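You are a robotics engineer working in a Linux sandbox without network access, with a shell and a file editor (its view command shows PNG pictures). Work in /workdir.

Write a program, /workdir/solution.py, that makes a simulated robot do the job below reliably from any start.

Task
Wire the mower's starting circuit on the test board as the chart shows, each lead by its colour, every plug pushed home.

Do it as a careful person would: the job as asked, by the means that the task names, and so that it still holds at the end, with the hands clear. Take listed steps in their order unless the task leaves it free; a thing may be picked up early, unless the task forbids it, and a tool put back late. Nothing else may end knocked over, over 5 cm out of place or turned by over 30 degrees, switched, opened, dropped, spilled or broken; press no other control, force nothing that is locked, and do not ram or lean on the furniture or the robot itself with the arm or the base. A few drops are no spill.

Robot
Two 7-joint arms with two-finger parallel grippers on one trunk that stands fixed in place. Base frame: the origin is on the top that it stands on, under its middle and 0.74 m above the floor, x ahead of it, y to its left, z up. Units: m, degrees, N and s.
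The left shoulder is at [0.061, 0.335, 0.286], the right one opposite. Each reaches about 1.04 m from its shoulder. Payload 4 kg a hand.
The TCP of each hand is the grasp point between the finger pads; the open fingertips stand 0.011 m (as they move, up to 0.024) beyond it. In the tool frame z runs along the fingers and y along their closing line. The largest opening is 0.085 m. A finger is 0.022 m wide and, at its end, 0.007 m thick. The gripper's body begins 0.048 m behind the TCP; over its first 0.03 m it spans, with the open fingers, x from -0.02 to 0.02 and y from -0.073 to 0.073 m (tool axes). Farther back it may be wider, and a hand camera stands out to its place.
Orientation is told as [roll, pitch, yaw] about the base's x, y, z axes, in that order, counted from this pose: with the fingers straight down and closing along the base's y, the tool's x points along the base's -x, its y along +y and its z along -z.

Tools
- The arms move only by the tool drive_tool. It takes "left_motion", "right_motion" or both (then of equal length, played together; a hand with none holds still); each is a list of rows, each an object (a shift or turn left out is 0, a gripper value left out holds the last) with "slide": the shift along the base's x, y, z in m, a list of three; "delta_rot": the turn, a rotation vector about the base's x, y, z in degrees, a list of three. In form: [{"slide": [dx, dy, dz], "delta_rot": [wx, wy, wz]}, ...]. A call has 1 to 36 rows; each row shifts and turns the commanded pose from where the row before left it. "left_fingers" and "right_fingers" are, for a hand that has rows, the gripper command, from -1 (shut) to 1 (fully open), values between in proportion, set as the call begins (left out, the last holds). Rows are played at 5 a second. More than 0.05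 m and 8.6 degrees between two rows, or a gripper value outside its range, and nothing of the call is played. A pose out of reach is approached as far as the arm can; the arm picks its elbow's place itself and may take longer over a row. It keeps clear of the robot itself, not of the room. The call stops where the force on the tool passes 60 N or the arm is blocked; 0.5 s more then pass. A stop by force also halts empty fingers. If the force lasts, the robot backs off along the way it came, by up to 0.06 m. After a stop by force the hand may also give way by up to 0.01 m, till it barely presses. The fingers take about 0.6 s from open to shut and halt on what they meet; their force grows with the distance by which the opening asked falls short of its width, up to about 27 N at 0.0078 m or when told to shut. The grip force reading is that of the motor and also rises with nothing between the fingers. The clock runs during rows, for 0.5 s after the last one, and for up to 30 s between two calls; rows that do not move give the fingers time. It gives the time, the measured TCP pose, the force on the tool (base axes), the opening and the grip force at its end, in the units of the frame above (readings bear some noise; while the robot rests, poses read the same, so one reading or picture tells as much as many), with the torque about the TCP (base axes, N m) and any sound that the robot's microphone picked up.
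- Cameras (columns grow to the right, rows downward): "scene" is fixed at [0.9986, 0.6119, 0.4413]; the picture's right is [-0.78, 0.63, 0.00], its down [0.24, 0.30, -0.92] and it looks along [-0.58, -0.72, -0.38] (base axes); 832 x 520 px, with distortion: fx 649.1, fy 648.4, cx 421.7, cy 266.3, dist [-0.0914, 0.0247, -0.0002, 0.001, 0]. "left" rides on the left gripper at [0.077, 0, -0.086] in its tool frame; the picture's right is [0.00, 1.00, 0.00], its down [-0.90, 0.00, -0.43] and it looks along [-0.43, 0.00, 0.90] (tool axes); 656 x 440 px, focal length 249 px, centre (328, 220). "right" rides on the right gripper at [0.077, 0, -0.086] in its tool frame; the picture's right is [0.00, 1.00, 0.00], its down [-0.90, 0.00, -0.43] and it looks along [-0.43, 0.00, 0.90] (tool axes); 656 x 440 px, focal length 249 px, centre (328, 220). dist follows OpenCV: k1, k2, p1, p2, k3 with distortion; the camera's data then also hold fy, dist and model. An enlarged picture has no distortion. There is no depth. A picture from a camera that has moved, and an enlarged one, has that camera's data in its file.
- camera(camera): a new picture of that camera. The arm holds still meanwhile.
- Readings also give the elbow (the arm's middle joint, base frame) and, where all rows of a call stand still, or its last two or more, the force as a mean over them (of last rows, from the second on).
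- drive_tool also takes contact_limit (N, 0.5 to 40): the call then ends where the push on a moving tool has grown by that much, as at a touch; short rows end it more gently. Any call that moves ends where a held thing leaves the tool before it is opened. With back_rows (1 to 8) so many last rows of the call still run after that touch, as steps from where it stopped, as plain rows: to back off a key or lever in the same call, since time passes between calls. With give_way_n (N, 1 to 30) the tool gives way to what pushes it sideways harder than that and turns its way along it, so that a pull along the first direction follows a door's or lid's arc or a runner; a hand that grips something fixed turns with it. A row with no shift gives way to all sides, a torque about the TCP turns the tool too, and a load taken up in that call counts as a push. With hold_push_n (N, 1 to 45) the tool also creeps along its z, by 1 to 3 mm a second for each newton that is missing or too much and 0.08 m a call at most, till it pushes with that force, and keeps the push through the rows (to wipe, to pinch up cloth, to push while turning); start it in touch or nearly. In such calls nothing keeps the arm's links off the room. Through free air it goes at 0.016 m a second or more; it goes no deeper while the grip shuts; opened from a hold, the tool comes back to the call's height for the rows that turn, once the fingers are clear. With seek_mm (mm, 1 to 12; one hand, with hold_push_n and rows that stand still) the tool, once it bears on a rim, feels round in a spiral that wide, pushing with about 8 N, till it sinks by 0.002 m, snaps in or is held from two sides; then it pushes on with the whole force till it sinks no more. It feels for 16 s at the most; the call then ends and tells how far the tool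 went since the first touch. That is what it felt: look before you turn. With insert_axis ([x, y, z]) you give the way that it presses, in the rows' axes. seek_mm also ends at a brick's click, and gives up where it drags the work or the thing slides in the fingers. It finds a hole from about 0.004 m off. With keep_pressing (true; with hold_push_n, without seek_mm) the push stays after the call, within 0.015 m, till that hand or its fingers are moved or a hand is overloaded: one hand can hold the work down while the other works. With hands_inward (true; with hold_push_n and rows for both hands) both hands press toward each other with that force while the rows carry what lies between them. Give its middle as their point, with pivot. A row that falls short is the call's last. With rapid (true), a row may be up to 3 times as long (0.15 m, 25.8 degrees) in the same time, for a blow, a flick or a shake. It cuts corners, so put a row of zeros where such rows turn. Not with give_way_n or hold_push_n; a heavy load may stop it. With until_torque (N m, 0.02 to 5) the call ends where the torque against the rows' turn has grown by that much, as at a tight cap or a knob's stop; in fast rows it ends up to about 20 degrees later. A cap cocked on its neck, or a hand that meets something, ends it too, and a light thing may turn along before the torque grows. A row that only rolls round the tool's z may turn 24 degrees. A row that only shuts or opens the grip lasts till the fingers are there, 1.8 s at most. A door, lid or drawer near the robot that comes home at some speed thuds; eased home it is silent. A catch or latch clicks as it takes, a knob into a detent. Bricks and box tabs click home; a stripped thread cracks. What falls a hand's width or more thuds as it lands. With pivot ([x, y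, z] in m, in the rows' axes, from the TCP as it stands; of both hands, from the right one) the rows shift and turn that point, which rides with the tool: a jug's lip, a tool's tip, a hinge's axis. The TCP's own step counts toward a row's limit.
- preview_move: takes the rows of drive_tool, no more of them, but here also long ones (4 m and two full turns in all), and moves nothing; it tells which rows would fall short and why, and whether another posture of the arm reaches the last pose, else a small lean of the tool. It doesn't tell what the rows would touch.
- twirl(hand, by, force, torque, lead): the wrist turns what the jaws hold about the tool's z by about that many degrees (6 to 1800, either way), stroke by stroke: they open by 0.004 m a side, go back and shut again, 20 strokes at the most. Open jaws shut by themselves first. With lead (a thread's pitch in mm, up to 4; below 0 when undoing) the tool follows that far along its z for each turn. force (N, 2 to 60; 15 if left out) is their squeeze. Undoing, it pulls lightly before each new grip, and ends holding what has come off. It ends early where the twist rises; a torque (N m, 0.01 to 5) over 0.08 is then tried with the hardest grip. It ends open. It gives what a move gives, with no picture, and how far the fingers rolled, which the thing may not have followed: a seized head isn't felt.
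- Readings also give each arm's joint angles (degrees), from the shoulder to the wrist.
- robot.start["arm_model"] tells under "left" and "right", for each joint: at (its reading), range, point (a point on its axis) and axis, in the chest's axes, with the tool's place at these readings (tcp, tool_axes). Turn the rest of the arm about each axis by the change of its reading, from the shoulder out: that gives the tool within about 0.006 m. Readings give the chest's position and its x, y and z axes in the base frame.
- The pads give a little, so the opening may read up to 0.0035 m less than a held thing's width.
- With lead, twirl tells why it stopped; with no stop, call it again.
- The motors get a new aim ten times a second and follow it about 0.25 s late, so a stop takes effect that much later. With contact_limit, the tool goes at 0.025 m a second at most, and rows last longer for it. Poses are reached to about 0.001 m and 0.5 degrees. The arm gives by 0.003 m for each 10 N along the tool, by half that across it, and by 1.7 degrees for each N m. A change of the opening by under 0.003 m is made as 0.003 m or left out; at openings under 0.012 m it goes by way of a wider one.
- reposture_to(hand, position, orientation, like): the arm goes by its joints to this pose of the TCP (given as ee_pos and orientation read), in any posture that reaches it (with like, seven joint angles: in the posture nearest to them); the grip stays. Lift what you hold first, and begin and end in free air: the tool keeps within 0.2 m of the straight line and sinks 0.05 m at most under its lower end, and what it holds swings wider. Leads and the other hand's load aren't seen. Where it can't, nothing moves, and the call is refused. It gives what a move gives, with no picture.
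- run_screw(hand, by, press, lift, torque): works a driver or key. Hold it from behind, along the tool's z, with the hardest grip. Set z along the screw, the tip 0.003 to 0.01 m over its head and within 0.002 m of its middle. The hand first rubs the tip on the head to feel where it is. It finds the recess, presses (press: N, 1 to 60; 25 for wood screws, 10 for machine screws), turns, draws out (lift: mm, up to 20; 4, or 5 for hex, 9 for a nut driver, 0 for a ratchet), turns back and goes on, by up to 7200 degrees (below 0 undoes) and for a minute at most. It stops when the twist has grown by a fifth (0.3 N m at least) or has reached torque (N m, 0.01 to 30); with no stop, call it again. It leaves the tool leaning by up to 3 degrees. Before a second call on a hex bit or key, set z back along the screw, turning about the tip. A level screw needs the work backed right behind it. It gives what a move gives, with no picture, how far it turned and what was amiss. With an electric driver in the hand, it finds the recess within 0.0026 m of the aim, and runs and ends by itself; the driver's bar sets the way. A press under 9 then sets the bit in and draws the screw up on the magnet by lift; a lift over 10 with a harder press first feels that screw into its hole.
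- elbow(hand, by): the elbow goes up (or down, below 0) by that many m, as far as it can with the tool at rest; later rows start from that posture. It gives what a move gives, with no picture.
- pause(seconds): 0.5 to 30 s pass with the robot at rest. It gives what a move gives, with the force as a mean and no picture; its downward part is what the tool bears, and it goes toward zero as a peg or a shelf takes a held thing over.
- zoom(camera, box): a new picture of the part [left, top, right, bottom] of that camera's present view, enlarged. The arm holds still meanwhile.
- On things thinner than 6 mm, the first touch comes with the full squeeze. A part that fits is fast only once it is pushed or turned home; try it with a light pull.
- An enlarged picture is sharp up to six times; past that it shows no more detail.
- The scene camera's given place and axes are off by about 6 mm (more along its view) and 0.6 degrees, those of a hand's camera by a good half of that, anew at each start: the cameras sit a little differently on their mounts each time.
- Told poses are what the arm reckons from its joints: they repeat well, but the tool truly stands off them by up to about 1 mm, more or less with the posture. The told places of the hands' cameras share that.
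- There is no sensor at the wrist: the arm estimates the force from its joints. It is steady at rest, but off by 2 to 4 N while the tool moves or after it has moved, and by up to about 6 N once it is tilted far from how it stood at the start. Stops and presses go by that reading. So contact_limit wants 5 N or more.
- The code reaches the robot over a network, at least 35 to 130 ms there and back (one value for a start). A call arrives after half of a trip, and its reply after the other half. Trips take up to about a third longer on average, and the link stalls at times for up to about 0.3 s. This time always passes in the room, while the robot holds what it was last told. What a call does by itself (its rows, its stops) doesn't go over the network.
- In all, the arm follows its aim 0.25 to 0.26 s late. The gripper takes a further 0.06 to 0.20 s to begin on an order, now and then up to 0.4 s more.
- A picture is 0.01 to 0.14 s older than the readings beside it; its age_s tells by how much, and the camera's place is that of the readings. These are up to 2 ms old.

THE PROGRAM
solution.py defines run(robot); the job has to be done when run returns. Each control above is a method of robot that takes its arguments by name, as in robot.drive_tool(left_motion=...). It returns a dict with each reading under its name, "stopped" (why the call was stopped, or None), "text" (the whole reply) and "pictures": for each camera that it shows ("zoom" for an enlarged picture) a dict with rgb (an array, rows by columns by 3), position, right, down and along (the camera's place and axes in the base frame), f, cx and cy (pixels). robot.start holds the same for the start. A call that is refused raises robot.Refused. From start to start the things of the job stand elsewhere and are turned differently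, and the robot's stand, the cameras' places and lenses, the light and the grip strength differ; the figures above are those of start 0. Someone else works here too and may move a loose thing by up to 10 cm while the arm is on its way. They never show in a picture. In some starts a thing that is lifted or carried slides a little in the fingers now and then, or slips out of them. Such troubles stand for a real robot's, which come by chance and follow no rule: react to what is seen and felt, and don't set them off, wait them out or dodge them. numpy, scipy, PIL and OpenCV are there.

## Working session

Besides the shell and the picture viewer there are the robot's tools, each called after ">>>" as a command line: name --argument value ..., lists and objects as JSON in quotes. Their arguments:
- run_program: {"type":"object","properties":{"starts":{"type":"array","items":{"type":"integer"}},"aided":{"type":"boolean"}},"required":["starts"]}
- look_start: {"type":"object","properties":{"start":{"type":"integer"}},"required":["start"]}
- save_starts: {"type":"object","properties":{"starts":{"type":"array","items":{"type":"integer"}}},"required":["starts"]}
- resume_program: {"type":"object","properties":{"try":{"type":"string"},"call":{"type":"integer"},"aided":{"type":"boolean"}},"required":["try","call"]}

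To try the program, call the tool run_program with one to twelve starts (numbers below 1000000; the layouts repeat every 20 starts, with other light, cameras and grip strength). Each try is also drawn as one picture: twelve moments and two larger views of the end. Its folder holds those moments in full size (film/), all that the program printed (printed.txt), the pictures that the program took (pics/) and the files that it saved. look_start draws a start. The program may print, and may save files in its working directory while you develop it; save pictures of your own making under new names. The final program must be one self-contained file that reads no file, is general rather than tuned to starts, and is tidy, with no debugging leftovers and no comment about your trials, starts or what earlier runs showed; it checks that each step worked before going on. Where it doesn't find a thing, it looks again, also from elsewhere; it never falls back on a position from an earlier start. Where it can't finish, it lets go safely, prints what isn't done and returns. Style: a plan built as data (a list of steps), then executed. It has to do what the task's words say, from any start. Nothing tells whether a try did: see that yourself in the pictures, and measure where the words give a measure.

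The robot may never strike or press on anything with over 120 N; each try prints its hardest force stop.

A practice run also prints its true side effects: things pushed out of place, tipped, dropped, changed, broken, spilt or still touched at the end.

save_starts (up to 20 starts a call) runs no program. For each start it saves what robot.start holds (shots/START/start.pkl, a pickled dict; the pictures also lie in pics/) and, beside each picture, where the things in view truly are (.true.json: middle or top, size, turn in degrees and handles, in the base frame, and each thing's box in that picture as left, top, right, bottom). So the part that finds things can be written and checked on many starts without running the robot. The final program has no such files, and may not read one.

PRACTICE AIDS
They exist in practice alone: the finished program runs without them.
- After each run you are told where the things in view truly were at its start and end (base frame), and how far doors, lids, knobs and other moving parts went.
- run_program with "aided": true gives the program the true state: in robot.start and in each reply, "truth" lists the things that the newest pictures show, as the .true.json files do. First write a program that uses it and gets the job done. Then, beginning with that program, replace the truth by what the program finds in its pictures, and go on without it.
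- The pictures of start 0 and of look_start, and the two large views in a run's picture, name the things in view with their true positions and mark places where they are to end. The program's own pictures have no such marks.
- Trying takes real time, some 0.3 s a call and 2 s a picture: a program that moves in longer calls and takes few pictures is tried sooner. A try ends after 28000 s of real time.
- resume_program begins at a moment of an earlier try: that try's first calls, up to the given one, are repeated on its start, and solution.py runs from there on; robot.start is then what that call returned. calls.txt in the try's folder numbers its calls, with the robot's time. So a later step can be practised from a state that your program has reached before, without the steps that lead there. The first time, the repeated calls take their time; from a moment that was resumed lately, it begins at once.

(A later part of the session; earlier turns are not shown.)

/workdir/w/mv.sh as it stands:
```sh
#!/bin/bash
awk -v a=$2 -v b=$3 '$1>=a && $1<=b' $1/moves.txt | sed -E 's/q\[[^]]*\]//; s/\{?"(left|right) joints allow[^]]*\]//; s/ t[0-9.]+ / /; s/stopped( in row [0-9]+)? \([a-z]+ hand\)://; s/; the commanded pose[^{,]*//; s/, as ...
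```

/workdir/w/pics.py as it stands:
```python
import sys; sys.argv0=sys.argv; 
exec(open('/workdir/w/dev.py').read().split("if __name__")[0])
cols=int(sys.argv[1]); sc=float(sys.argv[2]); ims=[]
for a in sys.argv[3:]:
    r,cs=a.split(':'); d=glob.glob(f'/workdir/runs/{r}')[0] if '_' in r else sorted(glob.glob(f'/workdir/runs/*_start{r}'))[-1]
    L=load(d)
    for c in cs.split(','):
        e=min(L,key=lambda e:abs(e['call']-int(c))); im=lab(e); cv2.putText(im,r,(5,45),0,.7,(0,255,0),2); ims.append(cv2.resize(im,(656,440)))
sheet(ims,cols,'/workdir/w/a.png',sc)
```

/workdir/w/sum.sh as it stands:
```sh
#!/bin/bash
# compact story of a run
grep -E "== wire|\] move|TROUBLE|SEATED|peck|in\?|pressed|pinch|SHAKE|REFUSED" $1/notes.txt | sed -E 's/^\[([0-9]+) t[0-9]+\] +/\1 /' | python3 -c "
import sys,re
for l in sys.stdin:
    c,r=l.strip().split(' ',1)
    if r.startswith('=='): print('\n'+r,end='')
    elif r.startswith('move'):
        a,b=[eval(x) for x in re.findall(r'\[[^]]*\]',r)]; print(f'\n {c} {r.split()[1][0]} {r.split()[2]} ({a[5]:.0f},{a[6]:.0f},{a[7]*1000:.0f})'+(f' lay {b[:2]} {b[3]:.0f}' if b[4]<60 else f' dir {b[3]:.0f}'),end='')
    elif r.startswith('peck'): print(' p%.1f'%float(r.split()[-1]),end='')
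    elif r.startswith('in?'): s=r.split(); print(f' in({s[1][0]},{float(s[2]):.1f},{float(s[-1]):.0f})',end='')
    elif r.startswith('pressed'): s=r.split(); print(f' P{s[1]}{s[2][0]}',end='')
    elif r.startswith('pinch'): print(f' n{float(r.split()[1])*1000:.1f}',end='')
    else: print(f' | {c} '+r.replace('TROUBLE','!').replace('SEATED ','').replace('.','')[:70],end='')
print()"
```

```bash
cd /workdir && awk -F'[][ ]' '($2>=136 && $2<=195) || ($2>=406 && $2<=500)' runs/041_start809/notes.txt | grep -v "load" | cut -c1-170; python3 w/pics.py 3 0.75 809:160,161,430,431,445,455
```

```text
[136 t275]    found yellow TRUE 0.84 0.84 0.7 [0.042, 0.298, 0.006] 57 0.5
[136 t275]    option switch START 0 2.8 left
[136 t275] move left 2.8 [0.255, -0.201, 0.006, 71.0, -1.0, 23.0, 180.0, 0.0] [0.266, -0.588, 0.074, 75.0, 90.0, 23.0, 180.0, 0.0]
[142 t287] close [0.81, 0.81] 0.7 [ 0.3528  0.1094 -0.5942]
[142 t287]    lying 0.7 err(along,y,w) [ 0.7 -0.  -0.7] tilt 87.5 true tilt 89 yaw -32.0 z 0.006
[144 t293]    gap mm -0.02044
[147 t297]    prior 0.7 err(along,y,w) [-1.8 -0.  -1.1] tilt 87.4 true tilt 86 yaw -18.0 z 0.046
[147 t297]    held 1.2 err(along,y,w) [-0.8 -0.1  0.5] tilt 85.8 true tilt 86 yaw -18.0 z 0.046
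[156 t309]    prior 1.2 err(along,y,w) [-0.4  0.1  0.3] tilt 0.6 true tilt 1 yaw 6.0 z 0.09
[156 t309]    held 1.34 err(along,y,w) [-0.9 -0.   0.5] tilt 0.4 true tilt 1 yaw 6.0 z 0.09
[157 t309] socket 0.63 [ 0.8495 -1.5156  0.5113] cord 0
[160 t313]    settle mm [-0.0384  0.1779 -0.7472] 
[161 t316] peck [0. 0. 0.] depth 0.5448
[165 t325]    pressed 10 - [ 1.7  1.6 -0.2]
[167 t326]    prior 1.34 err(along,y,w) [-1.2 -0.4 -0.2] tilt 0.1 true tilt 2 yaw 5.0 z 0.082
[167 t326]    held 1.36 err(along,y,w) [-0.8 -0.4 -0.1] tilt 1.4 true tilt 2 yaw 5.0 z 0.082
[170 t329]    settle mm [ 0.9074 -0.0524  0.7475] 
[171 t332] peck [0. 0. 0.] depth 0.9531
[175 t340]    pressed 10 - [ 0.1 -1.2 -1.3]
[177 t341]    prior 1.36 err(along,y,w) [-0.3 -0.2 -0.4] tilt 0.1 true tilt 1 yaw 5.0 z 0.082
[177 t341]    held 1.36 err(along,y,w) [-0.1 -0.3 -0.3] tilt 0.8 true tilt 1 yaw 5.0 z 0.082
[178 t342]    settle mm [-0.5355  0.0961  0.0234] 
[179 t346] peck [-0.4242 -1.5427  0.    ] depth 0.3935
[183 t354]    pressed 10 - [-0.2  0.1 -0.5]
[185 t355]    prior 1.36 err(along,y,w) [-0.3 -1.   0.2] tilt 0.2 true tilt 0 yaw 4.0 z 0.083
[185 t355]    held 1.37 err(along,y,w) [-0.4 -1.   0.3] tilt 0.2 true tilt 0 yaw 4.0 z 0.083
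[187 t357]    settle mm [0.2799 0.4756 0.0205] 
[188 t361] peck [0.4242 1.5427 0.    ] depth 4.335
[190 t364]    pressed 10 - [ 0.  -0.4 -0.4]
[191 t364]    prior 1.37 err(along,y,w) [-0.6 -0.6  0.1] tilt 0.4 true tilt 0 yaw 4.0 z 0.069
[191 t364]    held 1.39 err(along,y,w) [-0.3 -0.5 -0. ] tilt 0.3 true tilt 0 yaw 4.0 z 0.069
[191 t364]    in? True 8.217 0.3356
[194 t372]    pressed 22 snap [-0.9  2.8  2.4]
[406 t719]    found blue TRUE 0.73 0.79 0.67 [0.064, 0.295, 0.006] 45 0.9
[406 t719]    option motor + 0 2.7 left
[406 t719] move left 2.7 [0.276, -0.204, 0.006, 45.0, 1.0, 23.0, 180.0, 0.0045000000000000005] [0.266, -0.447, 0.074, 60.0, 90.0, 23.0, 180.0, 0.0045000000000000005]
[412 t727] close [0.59] 0.53 [ 1.0463  1.4802 -1.2265]
[412 t727]    lying 0.53 err(along,y,w) [ 1.7  0.4 -2.1] tilt 86.9 true tilt 94 yaw 166.0 z 0.007
[414 t734]    gap mm 30.45
[417 t738]    gap mm 0.5547
[419 t742]    ploughed 0.56 err(along,y,w) [ 5.5  0.9 -2.5] tilt 85.8 true tilt 104 yaw 164.0 z 0.01
[423 t748]    prior 0.56 err(along,y,w) [ 5.7 -0.7 -1.9] tilt 85.6 true tilt 105 yaw 145.0 z 0.049
[423 t748]    held 1.22 err(along,y,w) [ 2.9 -0.7 -2.3] tilt 74.9 true tilt 105 yaw 145.0 z 0.049
[432 t760]    prior 1.22 err(along,y,w) [ 1.9  0.2 -2.7] tilt 0.2 true tilt 0 yaw 115.0 z 0.092
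[432 t760]    held 1.25 err(along,y,w) [ 1.5  0.  -2.6] tilt 0.4 true tilt 0 yaw 115.0 z 0.092
[433 t760] socket 0.77 [ 0.0182 -1.1929  0.7117] cord 0.1991
[436 t763]    settle mm [ 0.3889 -0.6563  3.6784] 
[437 t765] peck [0. 0. 0.] depth -6.954
[439 t766]    prior 1.25 err(along,y,w) [ 2.4 -0.1 -2.4] tilt 0.1 true tilt 0 yaw 114.0 z 0.092
[439 t766]    held 1.27 err(along,y,w) [ 2.3 -0.1 -2.3] tilt 0.2 true tilt 0 yaw 114.0 z 0.092
[441 t772] swept [0 0 0 0 0 0 0 0 0 0 0 0 0]
[444 t774]    prior 1.27 err(along,y,w) [ 2.1 -0.5 -1.7] tilt 0.2 true tilt 0 yaw 114.0 z 0.093
[444 t774]    held 1.3 err(along,y,w) [ 1.4 -0.5 -0.9] tilt 0.3 true tilt 0 yaw 114.0 z 0.093
[445 t774] socket 0.77 [-0.0162 -0.3063  0.1896] cord 0.1525
[448 t778]    settle mm [ 0.3826 -1.0642  4.8318] 
[449 t780] peck [0. 0. 0.] depth -8.017
[451 t782]    prior 1.3 err(along,y,w) [ 1.5  0.  -1.4] tilt 0.4 true tilt 1 yaw 114.0 z 0.091
[451 t782]    held 1.27 err(along,y,w) [ 1.5 -0.  -1.5] tilt 0.7 true tilt 1 yaw 114.0 z 0.091
[464 t804] SHAKE True None
[469 t814] TROUBLE the hole of motor + wasn't found
[475 t818]    found blue TRUE 0.7 0.76 0.65 [-0.029, 0.277, 0.006] 86 3.2
[475 t818]    option motor + 0 5.2 left
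[475 t818] move left 5.2 [0.184, -0.222, 0.006, 100.0, -2.0, 15.0, 180.0, 0.007] [0.266, -0.447, 0.074, 60.0, 90.0, 15.0, 180.0, 0.007]
[481 t826] close [0.67, 0.63] 0.58 [-1.5435  1.4618 -4.1771]
[481 t826]    lying 0.58 err(along,y,w) [ 2.9 -0.1 -4.3] tilt 88.5 true tilt 90 yaw -175.0 z 0.006
[483 t831]    gap mm 0.3553
[486 t835]    prior 0.58 err(along,y,w) [-0.4 -0.9 -4.1] tilt 88.5 true tilt 90 yaw -169.0 z 0.046
[486 t835]    held 1.23 err(along,y,w) [ 2.1 -0.6 -1.5] tilt 90.0 true tilt 90 yaw -169.0 z 0.046
[495 t852] SHAKE True None
[500 t861] TROUBLE the left arm didn't get there
```

View /workdir/w/a.png

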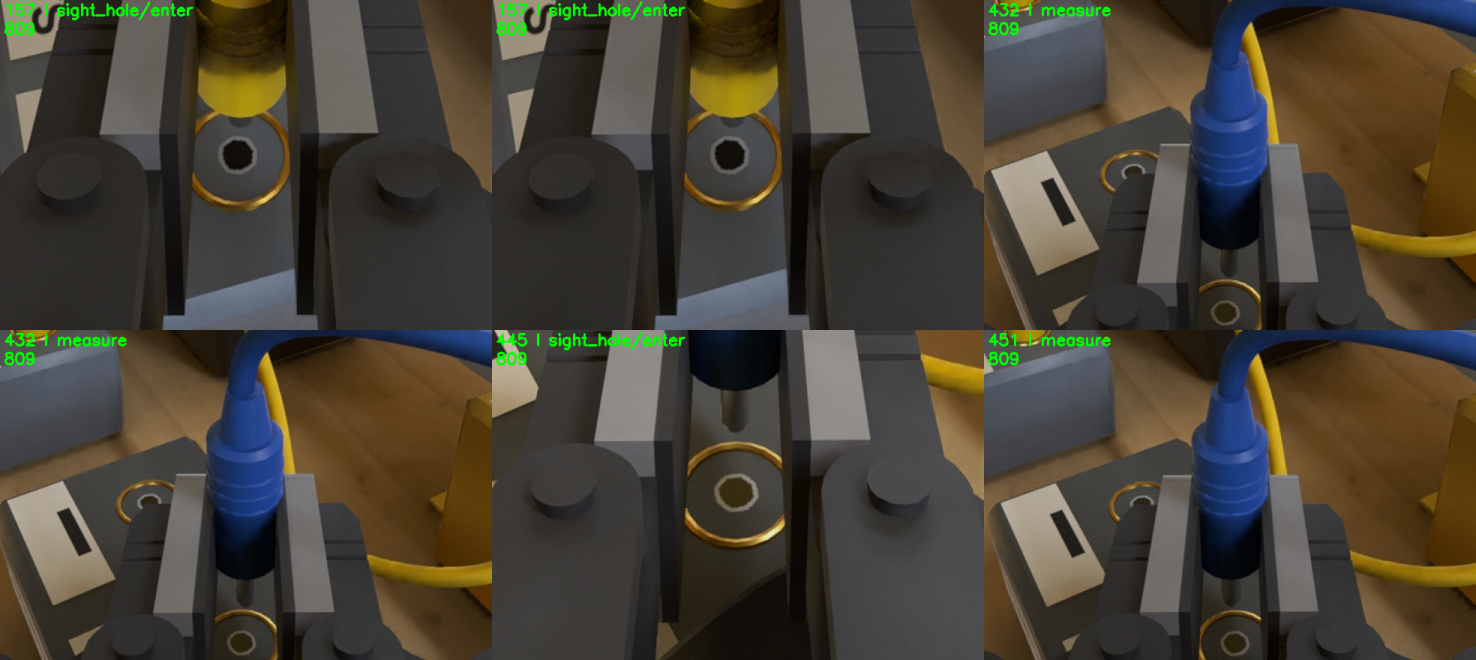

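```bash
cd /workdir && w/mv.sh runs/041_start802 204 221 200; echo; w/mv.sh runs/041_start806 185 199 200; echo;  w/mv.sh runs/041_start805 208 226 200; awk -F'[][ ]' '($2>=165 && $2<=262)' runs/041_start805/notes.txt | cut -c1-170
```

```text
204 drive right [0.2656, -0.6038, 0.0985] [0.2, -29.8, 89.6] F[0.6, 1.3, 1.8] op 0.0219 0.0    , 'stops so far': 1}
205 drive right [0.2663, -0.5882, 0.0981] [0.2, -29.8, 89.6] F[0.9, 0.1, 2.1] op 0.0219 0.0    , 'stops so far': 1}
206 drive right [0.2662, -0.5883, 0.0981] [0.2, -29.8, 89.6] F[0.7, 0.1, 2.3] op 0.0119 18.5    , 'stops so far': 1}
207 drive right [0.2662, -0.5883, 0.098] [0.2, -29.8, 89.6] F[0.9, 0.1, 2.1] op 0.0216 0.0    , 'stops so far': 1}
208 drive right [0.2659, -0.5879, 0.1117] [0.2, -29.8, 89.6] F[1.7, -1.1, 1.7] op 0.0216 0.0    , 'stops so far': 1}
209 drive right [0.2658, -0.5876, 0.1103] [0.2, -29.9, 89.6] F[1.9, -1.1, 1.9] op 0.0216 0.0    , 'stops so far': 1}
210 drive right [0.2663, -0.587, 0.1115] [0.1, -30.2, 89.8] F[1.9, 1.1, 7.1] op 0.0024 37.2    , 'stops so far': 1}
211 drive right [0.2663, -0.5869, 0.1117] [0.1, -30.3, 89.8] F[2.2, -0.2, 1.8] op 0.0219 0.1    , 'stops so far': 1}
212 drive right [0.266, -0.5887, 0.0967] [-0.1, -29.9, 89.9] F[0.6, 0.9, 3.0] op 0.0219 0.1    , 'stops so far': 1}
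213 drive right [0.2658, -0.5887, 0.0977] [0.0, -30.3, 89.8] F[0.1, 0.9, 2.7] op 0.0219 0.0    , 'stops so far': 1}
214 drive right [0.2653, -0.5875, 0.099] [0.6, -30.2, 89.5] F[0.8, -0.2, 2.5] op 0.0219 0.0    , 'stops so far': 1}
215 drive right [0.2655, -0.5876, 0.099] [0.5, -30.2, 89.6] F[1.3, 0.0, 2.5] op 0.0119 20.3    , 'stops so far': 1}
216 drive right [0.2655, -0.5876, 0.099] [0.6, -30.2, 89.6] F[1.0, 0.0, 2.5] op 0.0216 0.1    , 'stops so far': 1}
217 drive right [0.2664, -0.5883, 0.1041] [0.6, -30.2, 89.6] F[1.1, 0.6, 1.6] op 0.0216 0.1    , 'stops so far': 1}
218 drive right [0.2661, -0.5885, 0.1041] [0.6, -30.2, 89.6] F[1.2, 0.4, 1.8] op 0.0119 18.2    , 'stops so far': 1}
219 drive right [0.2661, -0.5885, 0.1041] [0.6, -30.2, 89.6] F[1.3, 0.4, 1.7] op 0.0216 0.1    , 'stops so far': 1}
220 drive right [0.2659, -0.6236, 0.2248] [0.5, -30.1, 89.6] F[1.5, -0.6, 1.8] op 0.0216 0.1    , 'stops so far': 1}
221 repos right [0.2564, -0.5877, 0.2959] [0.4, -25.6, 103.0] F[1.6, -0.6, 0.9] op 0.0216 0.0  [-0.  0. -0. -0.  0.  0.  0.]  {'stops so far': 1}

185 drive right [0.2648, -0.6046, 0.0985] [0.2, -29.8, 89.6] F[0.7, 1.4, 0.1] op 0.0223 0.1    , 'stops so far': 1}
186 drive right [0.266, -0.5874, 0.0979] [0.2, -29.8, 89.7] F[0.8, 0.1, -0.3] op 0.0223 0.1    , 'stops so far': 1}
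187 drive right [0.2659, -0.5874, 0.098] [0.2, -29.8, 89.6] F[0.5, 0.0, -0.2] op 0.0115 17.8    , 'stops so far': 1}
188 drive right [0.266, -0.5874, 0.0979] [0.2, -29.8, 89.6] F[0.6, 0.0, -0.2] op 0.0223 0.1    , 'stops so far': 1}
189 drive right [0.2656, -0.588, 0.1104] [0.2, -29.8, 89.6] F[2.8, 1.5, -1.4] op 0.0223 0.0    , 'stops so far': 1}
190 drive right [0.2659, -0.5874, 0.112] [0.1, -29.9, 89.7] F[1.3, 1.0, 4.1] op 0.0049 39.5    , 'stops so far': 1}
191 drive right [0.2659, -0.5871, 0.112] [0.2, -29.9, 89.6] F[1.6, -0.1, -0.3] op 0.022 0.0    , 'stops so far': 1}
192 drive right [0.2653, -0.5891, 0.0968] [0.2, -30.0, 89.6] F[2.5, 1.0, 0.2] op 0.022 0.2    , 'stops so far': 1}
193 drive right [0.266, -0.5878, 0.0983] [0.2, -29.9, 89.7] F[1.3, 1.3, -1.0] op 0.022 0.1    , 'stops so far': 1}
194 drive right [0.2659, -0.5878, 0.0983] [0.2, -29.9, 89.7] F[1.2, 1.4, -1.0] op 0.0121 20.3    , 'stops so far': 1}
195 drive right [0.2659, -0.5878, 0.0982] [0.2, -29.9, 89.7] F[1.2, 1.4, -1.0] op 0.0223 0.2    , 'stops so far': 1}
196 drive right [0.2659, -0.5879, 0.1043] [0.2, -29.9, 89.7] F[2.1, 0.3, -0.6] op 0.0223 0.1    , 'stops so far': 1}
197 drive right [0.266, -0.588, 0.1042] [0.1, -29.9, 89.7] F[2.5, 0.3, -0.6] op 0.0115 17.6    , 'stops so far': 1}
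198 drive right [0.266, -0.588, 0.1042] [0.1, -29.9, 89.7] F[2.4, 0.5, -0.7] op 0.0223 0.1    , 'stops so far': 1}
199 drive right [0.2657, -0.6234, 0.2244] [0.2, -29.9, 89.7] F[2.0, -0.1, 0.3] op 0.0223 0.1    , 'stops so far': 1}

208 repos right [0.1798, -0.486, 0.2299] [0.0, -30.0, 120.0] F[-0.3, -0.1, -1.1] op 0.022 0.1  [ 1. -0.  2. -0. -0.  0.  0.]  {'stops so far': 1}
209 drive right [0.1726, -0.4738, 0.1448] [0.0, -30.2, 120.0] F[0.2, -2.4, -1.1] op 0.022 0.1    , 'stops so far': 1}
210 drive right [0.1646, -0.4608, 0.1184] [0.0, -30.1, 120.0] F[0.7, -2.7, -1.7] op 0.022 0.1    , 'stops so far': 1}
211 drive right [0.1646, -0.4609, 0.1186] [0.0, -30.0, 120.0] F[0.9, -2.3, -1.7] op 0.022 0.1    , 'stops so far': 1}
212 drive right [0.1572, -0.4459, 0.1175] [0.0, -30.0, 120.0] F[0.1, -1.8, -0.8] op 0.022 0.1    , 'stops so far': 1}
213 drive right [0.1561, -0.4472, 0.1186] [0.0, -30.0, 119.9] F[-0.1, -1.1, 0.4] op 0.022 0.1    , 'stops so far': 1}
214 drive right [0.1561, -0.4455, 0.1186] [0.0, -30.0, 120.0] F[-0.4, -1.7, 0.9] op 0.022 0.0    , 'stops so far': 1}
215 drive right [0.1561, -0.4455, 0.1177] [0.0, -30.0, 120.0] F[-0.1, -2.6, 0.1] op 0.0116 17.5    , 'stops so far': 1}
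216 drive right [0.1561, -0.4455, 0.1177] [0.0, -30.0, 120.0] F[0.1, -2.4, 0.1] op 0.0216 0.1    , 'stops so far': 1}
217 drive right [0.1568, -0.4463, 0.1308] [0.0, -30.0, 120.0] F[0.3, -2.5, -1.0] op 0.0216 0.0    , 'stops so far': 1}
218 drive right [0.1568, -0.4462, 0.1308] [-0.1, -30.0, 120.0] F[0.6, -2.3, -1.0] op 0.0116 26.0    , 'stops so far': 1}
219 drive right [0.157, -0.4471, 0.1244] [-0.1, -29.9, 120.0] F[0.1, -2.1, 7.5] op 0.0116 25.5    , 'heard': 'snap', 'stops so far': 1}
220 drive right [0.1569, -0.4473, 0.1245] [-0.1, -30.1, 120.0] F[-0.2, -0.8, -1.1] op 0.0112 25.6    , 'stops so far': 1}
221 drive right [0.1569, -0.4474, 0.1244] [-0.1, -30.1, 120.0] F[-0.9, -1.3, -1.2] op 0.022 0.1    , 'stops so far': 1}
222 drive right [0.1562, -0.4466, 0.1245] [-0.1, -30.1, 120.0] F[0.3, -0.9, -0.6] op 0.022 0.0    , 'stops so far': 1}
223 drive right [0.1562, -0.4466, 0.1245] [-0.1, -30.1, 120.0] F[-0.1, -0.9, -0.4] op 0.0116 16.7    , 'stops so far': 1}
224 drive right [0.1562, -0.4466, 0.1245] [-0.1, -30.1, 120.0] F[-0.1, -0.9, -0.5] op 0.0224 0.2    , 'stops so far': 1}
225 drive right [0.1731, -0.4767, 0.2448] [-0.1, -30.0, 120.0] F[1.8, -0.8, -0.3] op 0.0224 0.0    , 'stops so far': 1}
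226 repos right [0.1635, -0.4586, 0.2914] [-2.0, -26.0, 122.8] F[0.8, -0.5, -2.1] op 0.0224 0.1  [ 4. -0.  3.  0. -0. -0.  0.]  {'stops so far': 1}
[165 t312]    prior 1.17 err(along,y,w) [ 0.9 -0.1 -0.9] tilt 0.0 true tilt 1 yaw 133.0 z 0.11
[165 t312]    held 1.13 err(along,y,w) [ 0.2 -0.2 -0.2] tilt 1.7 true tilt 1 yaw 133.0 z 0.11
[166 t312] socket 0.59 [-0.1646 -0.1318  0.0744] cord 0.1124
[167 t314]    settle mm [ 0.007  -0.3158 -0.1729] 
[168 t318] peck [0. 0. 0.] depth 4.334
[168 t318]       load [0. 0. 0.] [0. 0. 0.] 0.012
[169 t320]       load [0.2 2.9 3.5] [-0.2 -0.2 -0.8] 0.012
[170 t322]       load [3.3 0.8 5.1] [-0.4  0.  -4.2] 0.012
[171 t324]    pressed 10 - [4.  2.  0.1]
[172 t324]    prior 1.13 err(along,y,w) [ 0.3 -0.7 -0.2] tilt 0.0 true tilt 1 yaw 133.0 z 0.089
[172 t324]    held 1.29 err(along,y,w) [ 0.  -0.6 -0.5] tilt 0.9 true tilt 1 yaw 133.0 z 0.089
[172 t324]    in? True 8.099 0.9018
[172 t324]       load [0. 0. 0.] [0. 0. 0.] 0.012
[173 t326]       load [-2.   0.7  7.3] [-0.8 -1.  -1. ] 0.012
[174 t329]       load [-1.6  5.4 15.6] [-1.3 -1.4 -1.9] 0.012
[175 t331]       load [-2.   5.3 19.3] [-1.9 -1.4 -3.4] 0.012
[176 t333]       load [-3.1  2.3 19.8] [-2.2 -1.4 -5.5] 0.012
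[177 t334]       load [-1.8  2.  20.7] [-2.1 -1.  -6.4] 0.0116
[178 t336]       load [-0.4  0.8 21.2] [-2.2 -1.  -6.6] 0.0116
[179 t337]       load [-0.2  1.4 22.4] [-2.1 -1.  -6.9] 0.0116
[181 t343]    pressed 22 - [-2.6 -1.8  0.8]
[183 t347]    settle mm [-0.4286  0.0387  0.046 ] 
[184 t349]    pinch 0.0072 25.6
[184 t349]       load [0. 0. 0.] [0. 0. 0.] 0.0072
[185 t351]       load [ 1.2  1.3 10. ] [-0.1 -1.   0.1] 0.0072
[186 t354]       load [ 1.5  3.1 18.7] [ 0.2 -2.  -0.4] 0.0072
[187 t356]       load [ 0.3  5.3 27.4] [ 0.7 -2.4 -0.9] 0.0072
[188 t358]       load [ 1.2  3.9 31.8] [ 0.5 -2.1 -1.2] 0.0072
[189 t360]       load [ 0.6  2.3 31.5] [ 0.6 -2.  -1.2] 0.0072
[190 t365]    pressed 32 - [ 1.4 -1.   2.8]
[192 t368]    settle mm [-0.2311 -0.0149  0.2607] 
[193 t369]    pinch 0.0072 25.6
[193 t369]       load [0. 0. 0.] [0. 0. 0.] 0.0072
[194 t372]       load [-1.   0.1 10.8] [ 0.4 -1.3 -0.4] 0.0072
[195 t374]       load [ 0.4  3.5 20.5] [ 0.5 -2.1 -1. ] 0.0072
[196 t377]       load [-1.3  5.1 28.9] [ 0.  -3.  -1.9] 0.0072
[197 t379]       load [-2.3  6.3 37.7] [-0.4 -3.  -2.4] 0.0076
[199 t383]    pressed 42 - [-0.6  3.9  3. ]
[202 t391] SEATED solenoid COIL [1. 1. 7.]
[202 t391] move right 0.1 [0.156, -0.446, 0.101, 300.0, 90.0, 60.0, 0.0, 0.0] [0.156, -0.446, 0.101, 300.0, 90.0, 60.0, 0.0, 0.0]
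[214 t413]    settle mm [-0.3449  0.85    0.4343] 
[215 t414]    pinch 0.0116 17.5
[217 t417]    settle mm [0.3781 0.0102 0.1331] 
[218 t419]    pinch 0.0116 26
[218 t419]       load [0. 0. 0.] [0. 0. 0.] 0.0116
[219 t421]       load [-0.5  0.2  8.5] [ 0.2 -0.9 -6.4] 0.0116
[220 t423]    pressed 32 snap [-0.8  1.5 -0.1]
[222 t425]    settle mm [-0.2161 -0.2335  0.1343] 
[223 t426]    pinch 0.0116 16.7
[225 t434] move right 3.8 [0.156, -0.446, 0.087, 315.0, 90.0, 48.0, 0.0, 0.0] [0.133, -0.119, 0.006, 195.0, 0.0, 48.0, 0.0, 0.0]
[233 t458]    prior 0 err(along,y,w) [ 0.4 -0.4 -0.5] tilt 0.1 true tilt 2 yaw 112.0 z 0.124
[233 t458]    held 1.39 err(along,y,w) [-0.   0.7  0.2] tilt 0.5 true tilt 2 yaw 112.0 z 0.124
[252 t496]    found yellow TRUE 0.86 0.88 0.68 [-0.084, 0.381, 0.006] -164 3.2
[253 t496]    found yellow FALSE 0.61 0.61 0.39 [-0.123, 0.519, 0.006] -90 139.6
[260 t501]    found yellow TRUE 0.87 0.83 0.66 [0.1, 0.433, 0.006] 28 0.7
[261 t501]    found yellow TRUE 0.74 0.77 0.62 [-0.084, 0.382, 0.006] -158 3.3
[261 t501]    option solenoid COIL 0 6.9 right
[261 t501]    option solenoid COIL 2.2 2.6 left
[261 t501] move left 2.6 [0.313, -0.066, 0.006, 28.0, 0.0, 30.0, 180.0, 0.0] [0.156, -0.446, 0.094, 30.0, 90.0, 30.0, 180.0, 0.0]
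```

```bash
cd /workdir && python3 w/pics.py 3 0.75 805:168,169,175,202,236,290
```

```text
(no output)
```

View /workdir/w/a.png

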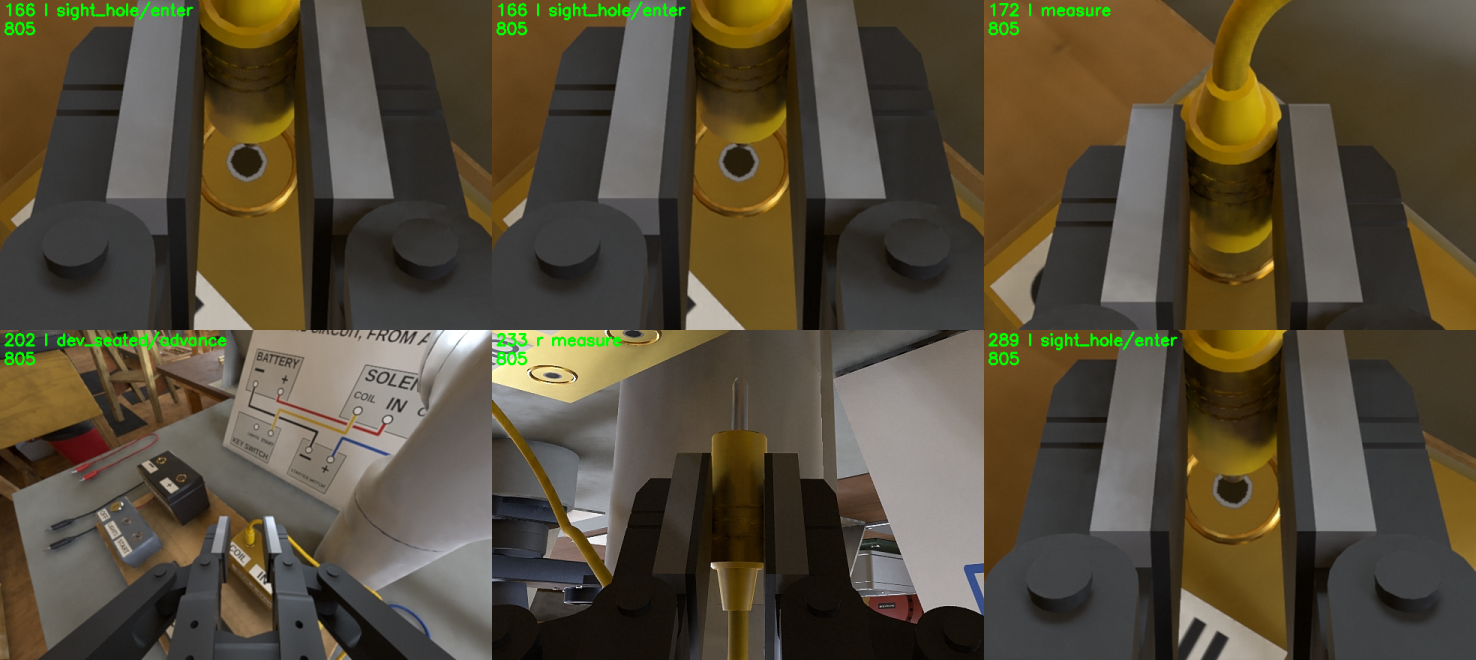

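```bash
cd /workdir && for d in runs/0[2-4]*; do [ -f $d/notes.txt ] && w/sum.sh $d | grep -E "s n1[0-9]\.|\[[-0-9 ]+ [2-4]\]" | sed "s|^|${d:5} |" | cut -c1-260; done; grep -h "SCAN" runs/*/notes.txt | head -40
```

```text
023_start401  415 l 3.8 (37,180,0) dir 30 p5.2 P10- in(T,8.8,0) P22- n6.4 P32- n7.5 | 474 motor - [0 0 4]
024_start401  415 l 3.7 (37,180,0) dir 30 p5.6 P10- in(T,10.1,1) P22- n6.8 P32s n7.2 n7.2 n7.2 n12.0 | 480 motor - [ 0 -1  4]
025_start414  345 r 1.1 (30,180,0) dir 15 p7.8 in(T,5.9,0) P22- n6.8 P32s n7.5 n7.5 n11.6 | 398 battery + [0 0 4]
028_start414  345 r 1.1 (30,180,0) dir 15 p7.3 in(T,6.9,0) P22- n6.8 P32s n11.9 n11.9 p5.3 P10- in(T,6.1,0) P22- n7.1 P32- n6.5 P42s n11.9 n11.9 | 461 SHAKE True None | 466 ! its plug doesn't go home in battery +
033_start435  475 l 3 (48,0,0) dir -225 p5.0 P10- in(T,7.8,0) P22- n6.0 P32s n11.2 p1.2 P10- in(T,6.5,2) P22- n6.8 P32s n8.0 | 563 solenoid OUT [0 1 0] | 576 ! no way was found to handle its plug | 580 ! no way was found to handle its plug
040_start709  625 r 1.6 (15,180,0) dir 15 p5.9 P10- in(T,7.7,0) P22s n14.7 | 660 battery - [-0  0  0]
041_start804  622 r 1.5 (23,180,0) dir -30 p6.9 in(T,6.7,1) P22- n7.6 P32s n11.6 p5.7 P10- in(T,6.1,0) P22s n9.2 | 695 motor - [ 0 -0  0]
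041_start805  202 r 0.1 (60,0,0) dir 300 n11.6 n11.6 P32s n11.6
[477 t810] SCAN left 36 1 [7.2, 7.2, 12.0]
[133 t238] SCAN left 29 1 [6.2, 6.6, 7.0, 7.0, 7.4, 12.1]
[203 t341] SCAN left 11 1 [7.0, 7.4, 8.2, 8.2, 7.4, 12.1]
[267 t441] SCAN right 14 1 [7.0, 7.0, 7.0, 7.4, 12.1]
[342 t560] SCAN left 41 -1 [6.2, 6.6, 7.4, 7.4, 7.4, 11.3]
[405 t664] SCAN right 21 1 [6.6, 7.0, 7.4, 7.4, 11.7]
[495 t825] SCAN right 23 1 [7.0, 7.4, 8.2, 8.2, 11.7]
[552 t910] SCAN right 13 1 [7.0, 7.4, 7.4, 7.4, 12.1]
[645 t1064] SCAN right 21 1 [6.6, 7.0, 7.4, 7.4, 7.0, 11.7]
[248 t462] SCAN right 21 1 [6.8, 7.1, 7.5, 7.5, 7.5, 11.6]
[336 t615] SCAN right 20 1 [6.8, 7.5, 7.5, 7.5, 11.6]
[395 t711] SCAN right 29 1 [7.5, 11.6]
[464 t814] SCAN right 28 1 [7.1, 7.5, 8.2, 7.5, 7.5, 11.9]
[567 t996] SCAN left 29 1 [6.8, 6.8, 7.1, 7.1, 11.6]
[808 t1379] SCAN left 26 1 [11.9]
[992 t1735] SCAN right 29 1 [6.8, 7.1, 7.1, 7.5, 7.5, 11.9]
[1047 t1820] SCAN right 20 1 [7.1, 7.5, 7.5, 8.2, 11.6]
[1172 t2022] SCAN right 40 -1 [6.1, 6.8, 6.8, 6.8, 7.1, 7.1, 11.6]
[1219 t2086] SCAN right 44 -1 [6.5, 6.5, 6.5, 6.8, 6.8, 10.9]
[142 t249] SCAN right 14 1 [6.9, 7.1, 7.6, 7.6, 7.6, 12.0]
[216 t386] SCAN left 8 1 [11.5]
[325 t559] SCAN right 21 1 [6.9, 7.1, 7.6, 7.6, 7.6, 12.0]
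[379 t643] SCAN right 29 1 [7.1, 7.1, 7.6, 7.6, 11.5]
[445 t749] SCAN left 15 1 [6.9, 7.1, 7.6, 7.6, 7.1, 12.0]
[580 t1006] SCAN left 23 1 [7.1, 7.6, 3.9, 8.0, 8.0, 12.0]
[674 t1171] SCAN left 9 1 [6.9, 7.6, 7.6, 7.6, 12.0]
[764 t1326] SCAN right 39 -1 [6.4, 6.4, 7.1, 7.1, 6.9, 11.3]
[819 t1408] SCAN right 21 1 [6.9, 7.1, 7.6, 8.0, 11.5]
[132 t249] SCAN right 14 1 [6.8, 7.1, 7.7, 7.7, 11.5]
[200 t360] SCAN left 25 1 [7.7, 7.7, 7.7, 7.7, 7.7, 12.1]
[265 t458] SCAN right 29 1 [6.8, 7.1, 7.7, 7.7, 7.7, 11.5]
[343 t574] SCAN right 10 1 [7.1, 7.7, 8.1, 11.5]
[401 t666] SCAN right 14 1 [7.1, 7.1, 7.7, 7.7, 11.5]
[500 t835] SCAN left 14 1 [7.1, 7.7, 8.1, 8.1, 12.1]
[557 t928] SCAN right 8 1 [7.1, 7.7, 7.7, 12.1]
[613 t1013] SCAN right 20 1 [7.7, 7.7, 8.1, 7.7, 11.5]
[145 t265] SCAN right 20 1 [6.8, 7.6, 7.6, 11.6]
[214 t371] SCAN left 29 1 [6.8, 7.2, 7.6, 7.6, 11.6]
[275 t467] SCAN right 22 1 [5.6, 6.0, 8.0, 8.0, 11.6]
[332 t552] SCAN right 16 1 [7.2, 6.8, 7.2, 7.6, 11.2]
```

```bash
cd /workdir && for d in runs/04*; do [ -f $d/notes.txt ] && w/sum.sh $d; done | grep -oE "s n[0-9.]+" | sort | uniq -c | sort -k3 -t n; w/mv.sh runs/041_start804 646 668 190; w/mv.sh runs/041_start802 180 196 250 ; w/mv.sh runs/041_start802 515 537 250
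```

```text
      1 s n14.7
      1 s n6.0
      1 s n6.4
      1 s n6.5
      1 s n6.6
      1 s n6.7
      1 s n6.8
      1 s n8.3
      1 s n8.5
      1 s n9.4
      1 s n9.7
      1 s n9.9
      2 s n11.6
      2 s n8.2
      2 s n8.4
      3 s n7.9
      4 s n7.2
      4 s n7.5
      4 s n7.7
      4 s n8.1
      4 s n9.5
      4 s n9.6
      5 s n8.6
      6 s n7.6
      7 s n8.0
     10 s n9.1
     11 s n8.9
     13 s n8.7
     13 s n9.3
     25 s n8.8
     55 s n9.2
646 drive right [0.4851, -0.1037, 0.0835] [-0.4, 70.2, -30.4] F[0.5, 2.6, -1.0] op 0.0116 31.9    the force on the tool changed by as much as was asked, as far along as the tool got , 'stopp
648 drive right [0.4851, -0.1039, 0.0808] [-0.1, 70.7, -29.8] F[0.2, 0.4, 9.8] op 0.0116 31.6    }
649 drive right [0.4852, -0.1039, 0.078] [0.9, 71.1, -28.9] F[1.4, -0.5, 19.6] op 0.0116 31.7    }
650 drive right [0.4852, -0.104, 0.078] [1.0, 71.2, -28.7] F[0.2, 0.8, 20.6] op 0.0116 31.5    }
651 drive right [0.4852, -0.104, 0.0779] [1.0, 71.2, -28.7] F[0.2, 0.7, 20.8] op 0.0116 32.0    }
652 drive right [0.4848, -0.1038, 0.08] [-0.4, 70.4, -30.2] F[2.5, -0.3, 3.7] op 0.0116 31.5    }
653 drive right [0.4847, -0.1038, 0.08] [-0.4, 70.4, -30.3] F[1.7, 2.1, 0.6] op 0.0224 0.0    }
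654 drive right [0.4802, -0.0999, 0.1032] [-0.4, 70.3, -30.3] F[0.5, 1.5, -0.3] op 0.0224 0.1    }
655 drive right [0.4806, -0.1002, 0.1046] [-0.5, 70.3, -30.3] F[0.2, 1.7, -0.7] op 0.0224 0.0    }
656 drive right [0.4805, -0.1002, 0.1045] [0.0, 70.8, -29.9] F[0.2, 1.1, -0.9] op 0.0076 31.6    }
657 drive right [0.4813, -0.1006, 0.1035] [0.7, 71.5, -29.1] F[-1.7, 0.8, 14.7] op 0.0076 31.4    }
658 drive right [0.4811, -0.1, 0.1011] [2.0, 71.7, -27.8] F[-0.2, -0.6, 24.9] op 0.0076 31.7    , 'heard': 'snap'}
659 drive right [0.4806, -0.1, 0.1025] [0.2, 70.9, -29.7] F[1.0, 1.2, 2.7] op 0.0076 31.9    }
660 drive right [0.4807, -0.1, 0.1017] [-0.2, 70.5, -30.1] F[0.1, 1.0, 0.3] op 0.022 0.0    }
661 drive right [0.4798, -0.1012, 0.0981] [0.2, 71.0, -29.7] F[0.1, 2.6, 0.5] op 0.022 0.1    }
662 drive right [0.4807, -0.1005, 0.0982] [0.2, 70.9, -29.7] F[0.2, 2.3, 0.9] op 0.022 0.1    }
663 drive right [0.4806, -0.1005, 0.0981] [0.6, 71.0, -29.3] F[0.2, 2.1, 1.0] op 0.0116 16.4    }
664 drive right [0.4806, -0.1005, 0.0981] [0.6, 71.0, -29.3] F[0.2, 2.4, 0.9] op 0.022 0.1    }
665 drive right [0.4847, -0.1037, 0.0799] [0.1, 70.5, -29.7] F[0.6, 2.6, 1.0] op 0.022 0.0    }
666 drive right [0.4847, -0.1037, 0.0797] [-0.2, 70.1, -30.1] F[1.4, 2.3, -0.8] op 0.0116 32.5    }
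667 drive right [0.4855, -0.1043, 0.1211] [-0.1, 70.2, -30.0] F[-0.4, 2.1, -0.5] op 0.0116 31.0    , 'heard': 'pop'}
181 drive left [0.2713, -0.568, 0.0939] [-0.1, 67.4, 75.0] F[-0.6, -3.4, 1.8] op 0.0119 41.7    }
182 drive left [0.2718, -0.5689, 0.0947] [0.0, 67.4, 75.1] F[-0.8, -3.9, 1.2] op 0.0119 41.3    }
183 drive left [0.2703, -0.568, 0.0948] [0.1, 67.5, 75.2] F[-0.6, -3.9, 0.5] op 0.0119 42.3    }
184 drive left [0.2711, -0.5684, 0.0867] [-0.1, 67.7, 75.0] F[-0.6, -1.4, 6.2] op 0.0119 41.9    }
185 drive left [0.2712, -0.5685, 0.0829] [0.3, 67.9, 75.3] F[-0.2, -2.3, 7.2] op 0.0119 41.9    }
186 drive left [0.2712, -0.5685, 0.0829] [0.2, 67.9, 75.3] F[-0.1, -2.9, 6.6] op 0.0119 41.6    }
188 drive left [0.2709, -0.5691, 0.082] [0.2, 68.4, 75.2] F[-1.2, 2.3, 13.1] op 0.0119 41.8    }
189 drive left [0.2709, -0.5694, 0.0815] [-0.2, 69.1, 74.6] F[-1.9, 3.2, 19.8] op 0.0116 41.6    }
190 drive left [0.271, -0.5698, 0.0808] [-0.5, 69.9, 74.4] F[-2.3, 3.3, 25.6] op 0.0116 41.8    }
191 drive left [0.2708, -0.5697, 0.0803] [-1.1, 70.2, 73.9] F[-1.6, 0.3, 26.6] op 0.0116 42.4    }
192 drive left [0.2709, -0.5693, 0.0797] [-1.1, 70.7, 73.9] F[-0.2, -2.1, 4.1] op 0.0116 41.4    the arm was blocked, 'stops so far': 1, 'stopped in row 5 (left hand)': 'the arm was blocked; the commanded pose is now the measured one'}
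193 drive left [0.2708, -0.5693, 0.0797] [-1.2, 70.6, 73.8] F[-0.1, -2.2, 3.4] op 0.0116 41.9    , 'stops so far': 1}
194 drive left [0.2709, -0.5693, 0.0797] [-1.2, 70.6, 73.8] F[0.2, -2.6, 3.0] op 0.0224 0.2    , 'stops so far': 1}
195 drive left [0.2869, -0.5056, 0.1632] [-1.2, 70.6, 73.7] F[-0.9, -2.9, 1.0] op 0.0224 0.0    , 'stops so far': 1}
515 drive left [0.2768, -0.429, 0.0918] [1.4, 76.4, 61.0] F[-2.2, -0.6, 7.6] op 0.0116 42.0    , 'stops so far': 1}
516 drive left [0.2763, -0.4288, 0.0881] [0.3, 76.4, 60.3] F[-1.5, -1.8, 8.9] op 0.0116 41.9    , 'stops so far': 1}
517 drive left [0.2761, -0.4291, 0.0883] [0.8, 75.9, 60.8] F[-1.2, -3.0, 2.6] op 0.0116 42.0    , 'stops so far': 1}
519 drive left [0.2762, -0.4291, 0.0883] [0.8, 75.9, 60.8] F[-1.1, -2.6, 2.0] op 0.0224 0.0    , 'stops so far': 1}
520 drive left [0.2747, -0.4324, 0.1025] [0.8, 75.9, 60.8] F[-1.6, -2.3, 1.2] op 0.0224 0.1    , 'stops so far': 1}
521 drive left [0.2748, -0.4324, 0.1039] [0.8, 75.9, 60.8] F[-1.9, -2.7, 0.9] op 0.0224 0.0    , 'stops so far': 1}
522 drive left [0.2747, -0.4325, 0.1025] [0.8, 75.9, 60.8] F[-1.8, -2.8, 1.6] op 0.0224 0.0    , 'stops so far': 1}
523 drive left [0.2748, -0.4325, 0.1025] [0.7, 75.9, 60.7] F[-1.3, -2.7, 2.1] op 0.0076 42.1    , 'stops so far': 1}
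524 drive left [0.2747, -0.4336, 0.102] [-0.1, 76.5, 59.8] F[-1.7, -1.1, 9.8] op 0.0076 41.9    , 'stops so far': 1}
525 drive left [0.2748, -0.4342, 0.1017] [-1.3, 77.3, 58.6] F[-2.7, -0.2, 17.8] op 0.0076 41.5    , 'stops so far': 1}
526 drive left [0.2749, -0.4348, 0.1011] [-3.2, 78.0, 56.7] F[-2.5, 2.8, 26.6] op 0.0076 41.5    , 'stops so far': 1}
527 drive left [0.275, -0.4348, 0.1008] [-4.9, 78.6, 55.0] F[-2.0, 2.5, 32.7] op 0.0076 41.7    , 'stops so far': 1}
528 drive left [0.275, -0.4347, 0.1008] [-5.6, 78.8, 54.3] F[-1.7, 0.8, 33.3] op 0.0076 41.8    , 'stops so far': 1}
529 drive left [0.275, -0.4348, 0.1018] [0.7, 76.1, 60.7] F[-2.0, -2.1, 4.3] op 0.0076 41.6    , 'stops so far': 1}
530 drive left [0.2752, -0.435, 0.1008] [0.7, 76.1, 60.7] F[-1.1, -3.6, 1.7] op 0.0219 0.0    , 'stops so far': 1}
531 drive left [0.2742, -0.4322, 0.1029] [0.8, 76.1, 60.8] F[-1.5, -3.6, 1.2] op 0.0219 0.1    , 'stops so far': 1}
532 drive left [0.2743, -0.4322, 0.1026] [0.6, 76.1, 60.6] F[-1.0, -3.5, 1.5] op 0.0076 42.2    , 'stops so far': 1}
533 drive left [0.275, -0.4332, 0.1023] [-0.3, 76.8, 59.6] F[-1.3, -1.1, 10.3] op 0.0073 41.3    , 'stops so far': 1}
534 drive left [0.2752, -0.4343, 0.1017] [-1.0, 77.5, 58.8] F[-2.4, 1.1, 17.7] op 0.0073 41.8    , 'stops so far': 1}
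535 drive left [0.2752, -0.4346, 0.1013] [-3.3, 78.2, 56.5] F[-1.8, 2.4, 26.5] op 0.0073 41.7    , 'stops so far': 1}
536 drive left [0.2753, -0.4345, 0.101] [-5.2, 79.0, 54.5] F[-2.3, 2.4, 34.8] op 0.0073 41.7    , 'stops so far': 1}
537 drive left [0.2754, -0.4334, 0.1009] [-6.7, 79.6, 52.9] F[-1.0, 0.0, 2.3] op 0.0076 41.4    the arm was blocked, 'stops so far': 2, 'stopped in row 9 (left hand)': 'the arm was blocked; the commanded pose is now the measured one'}
```

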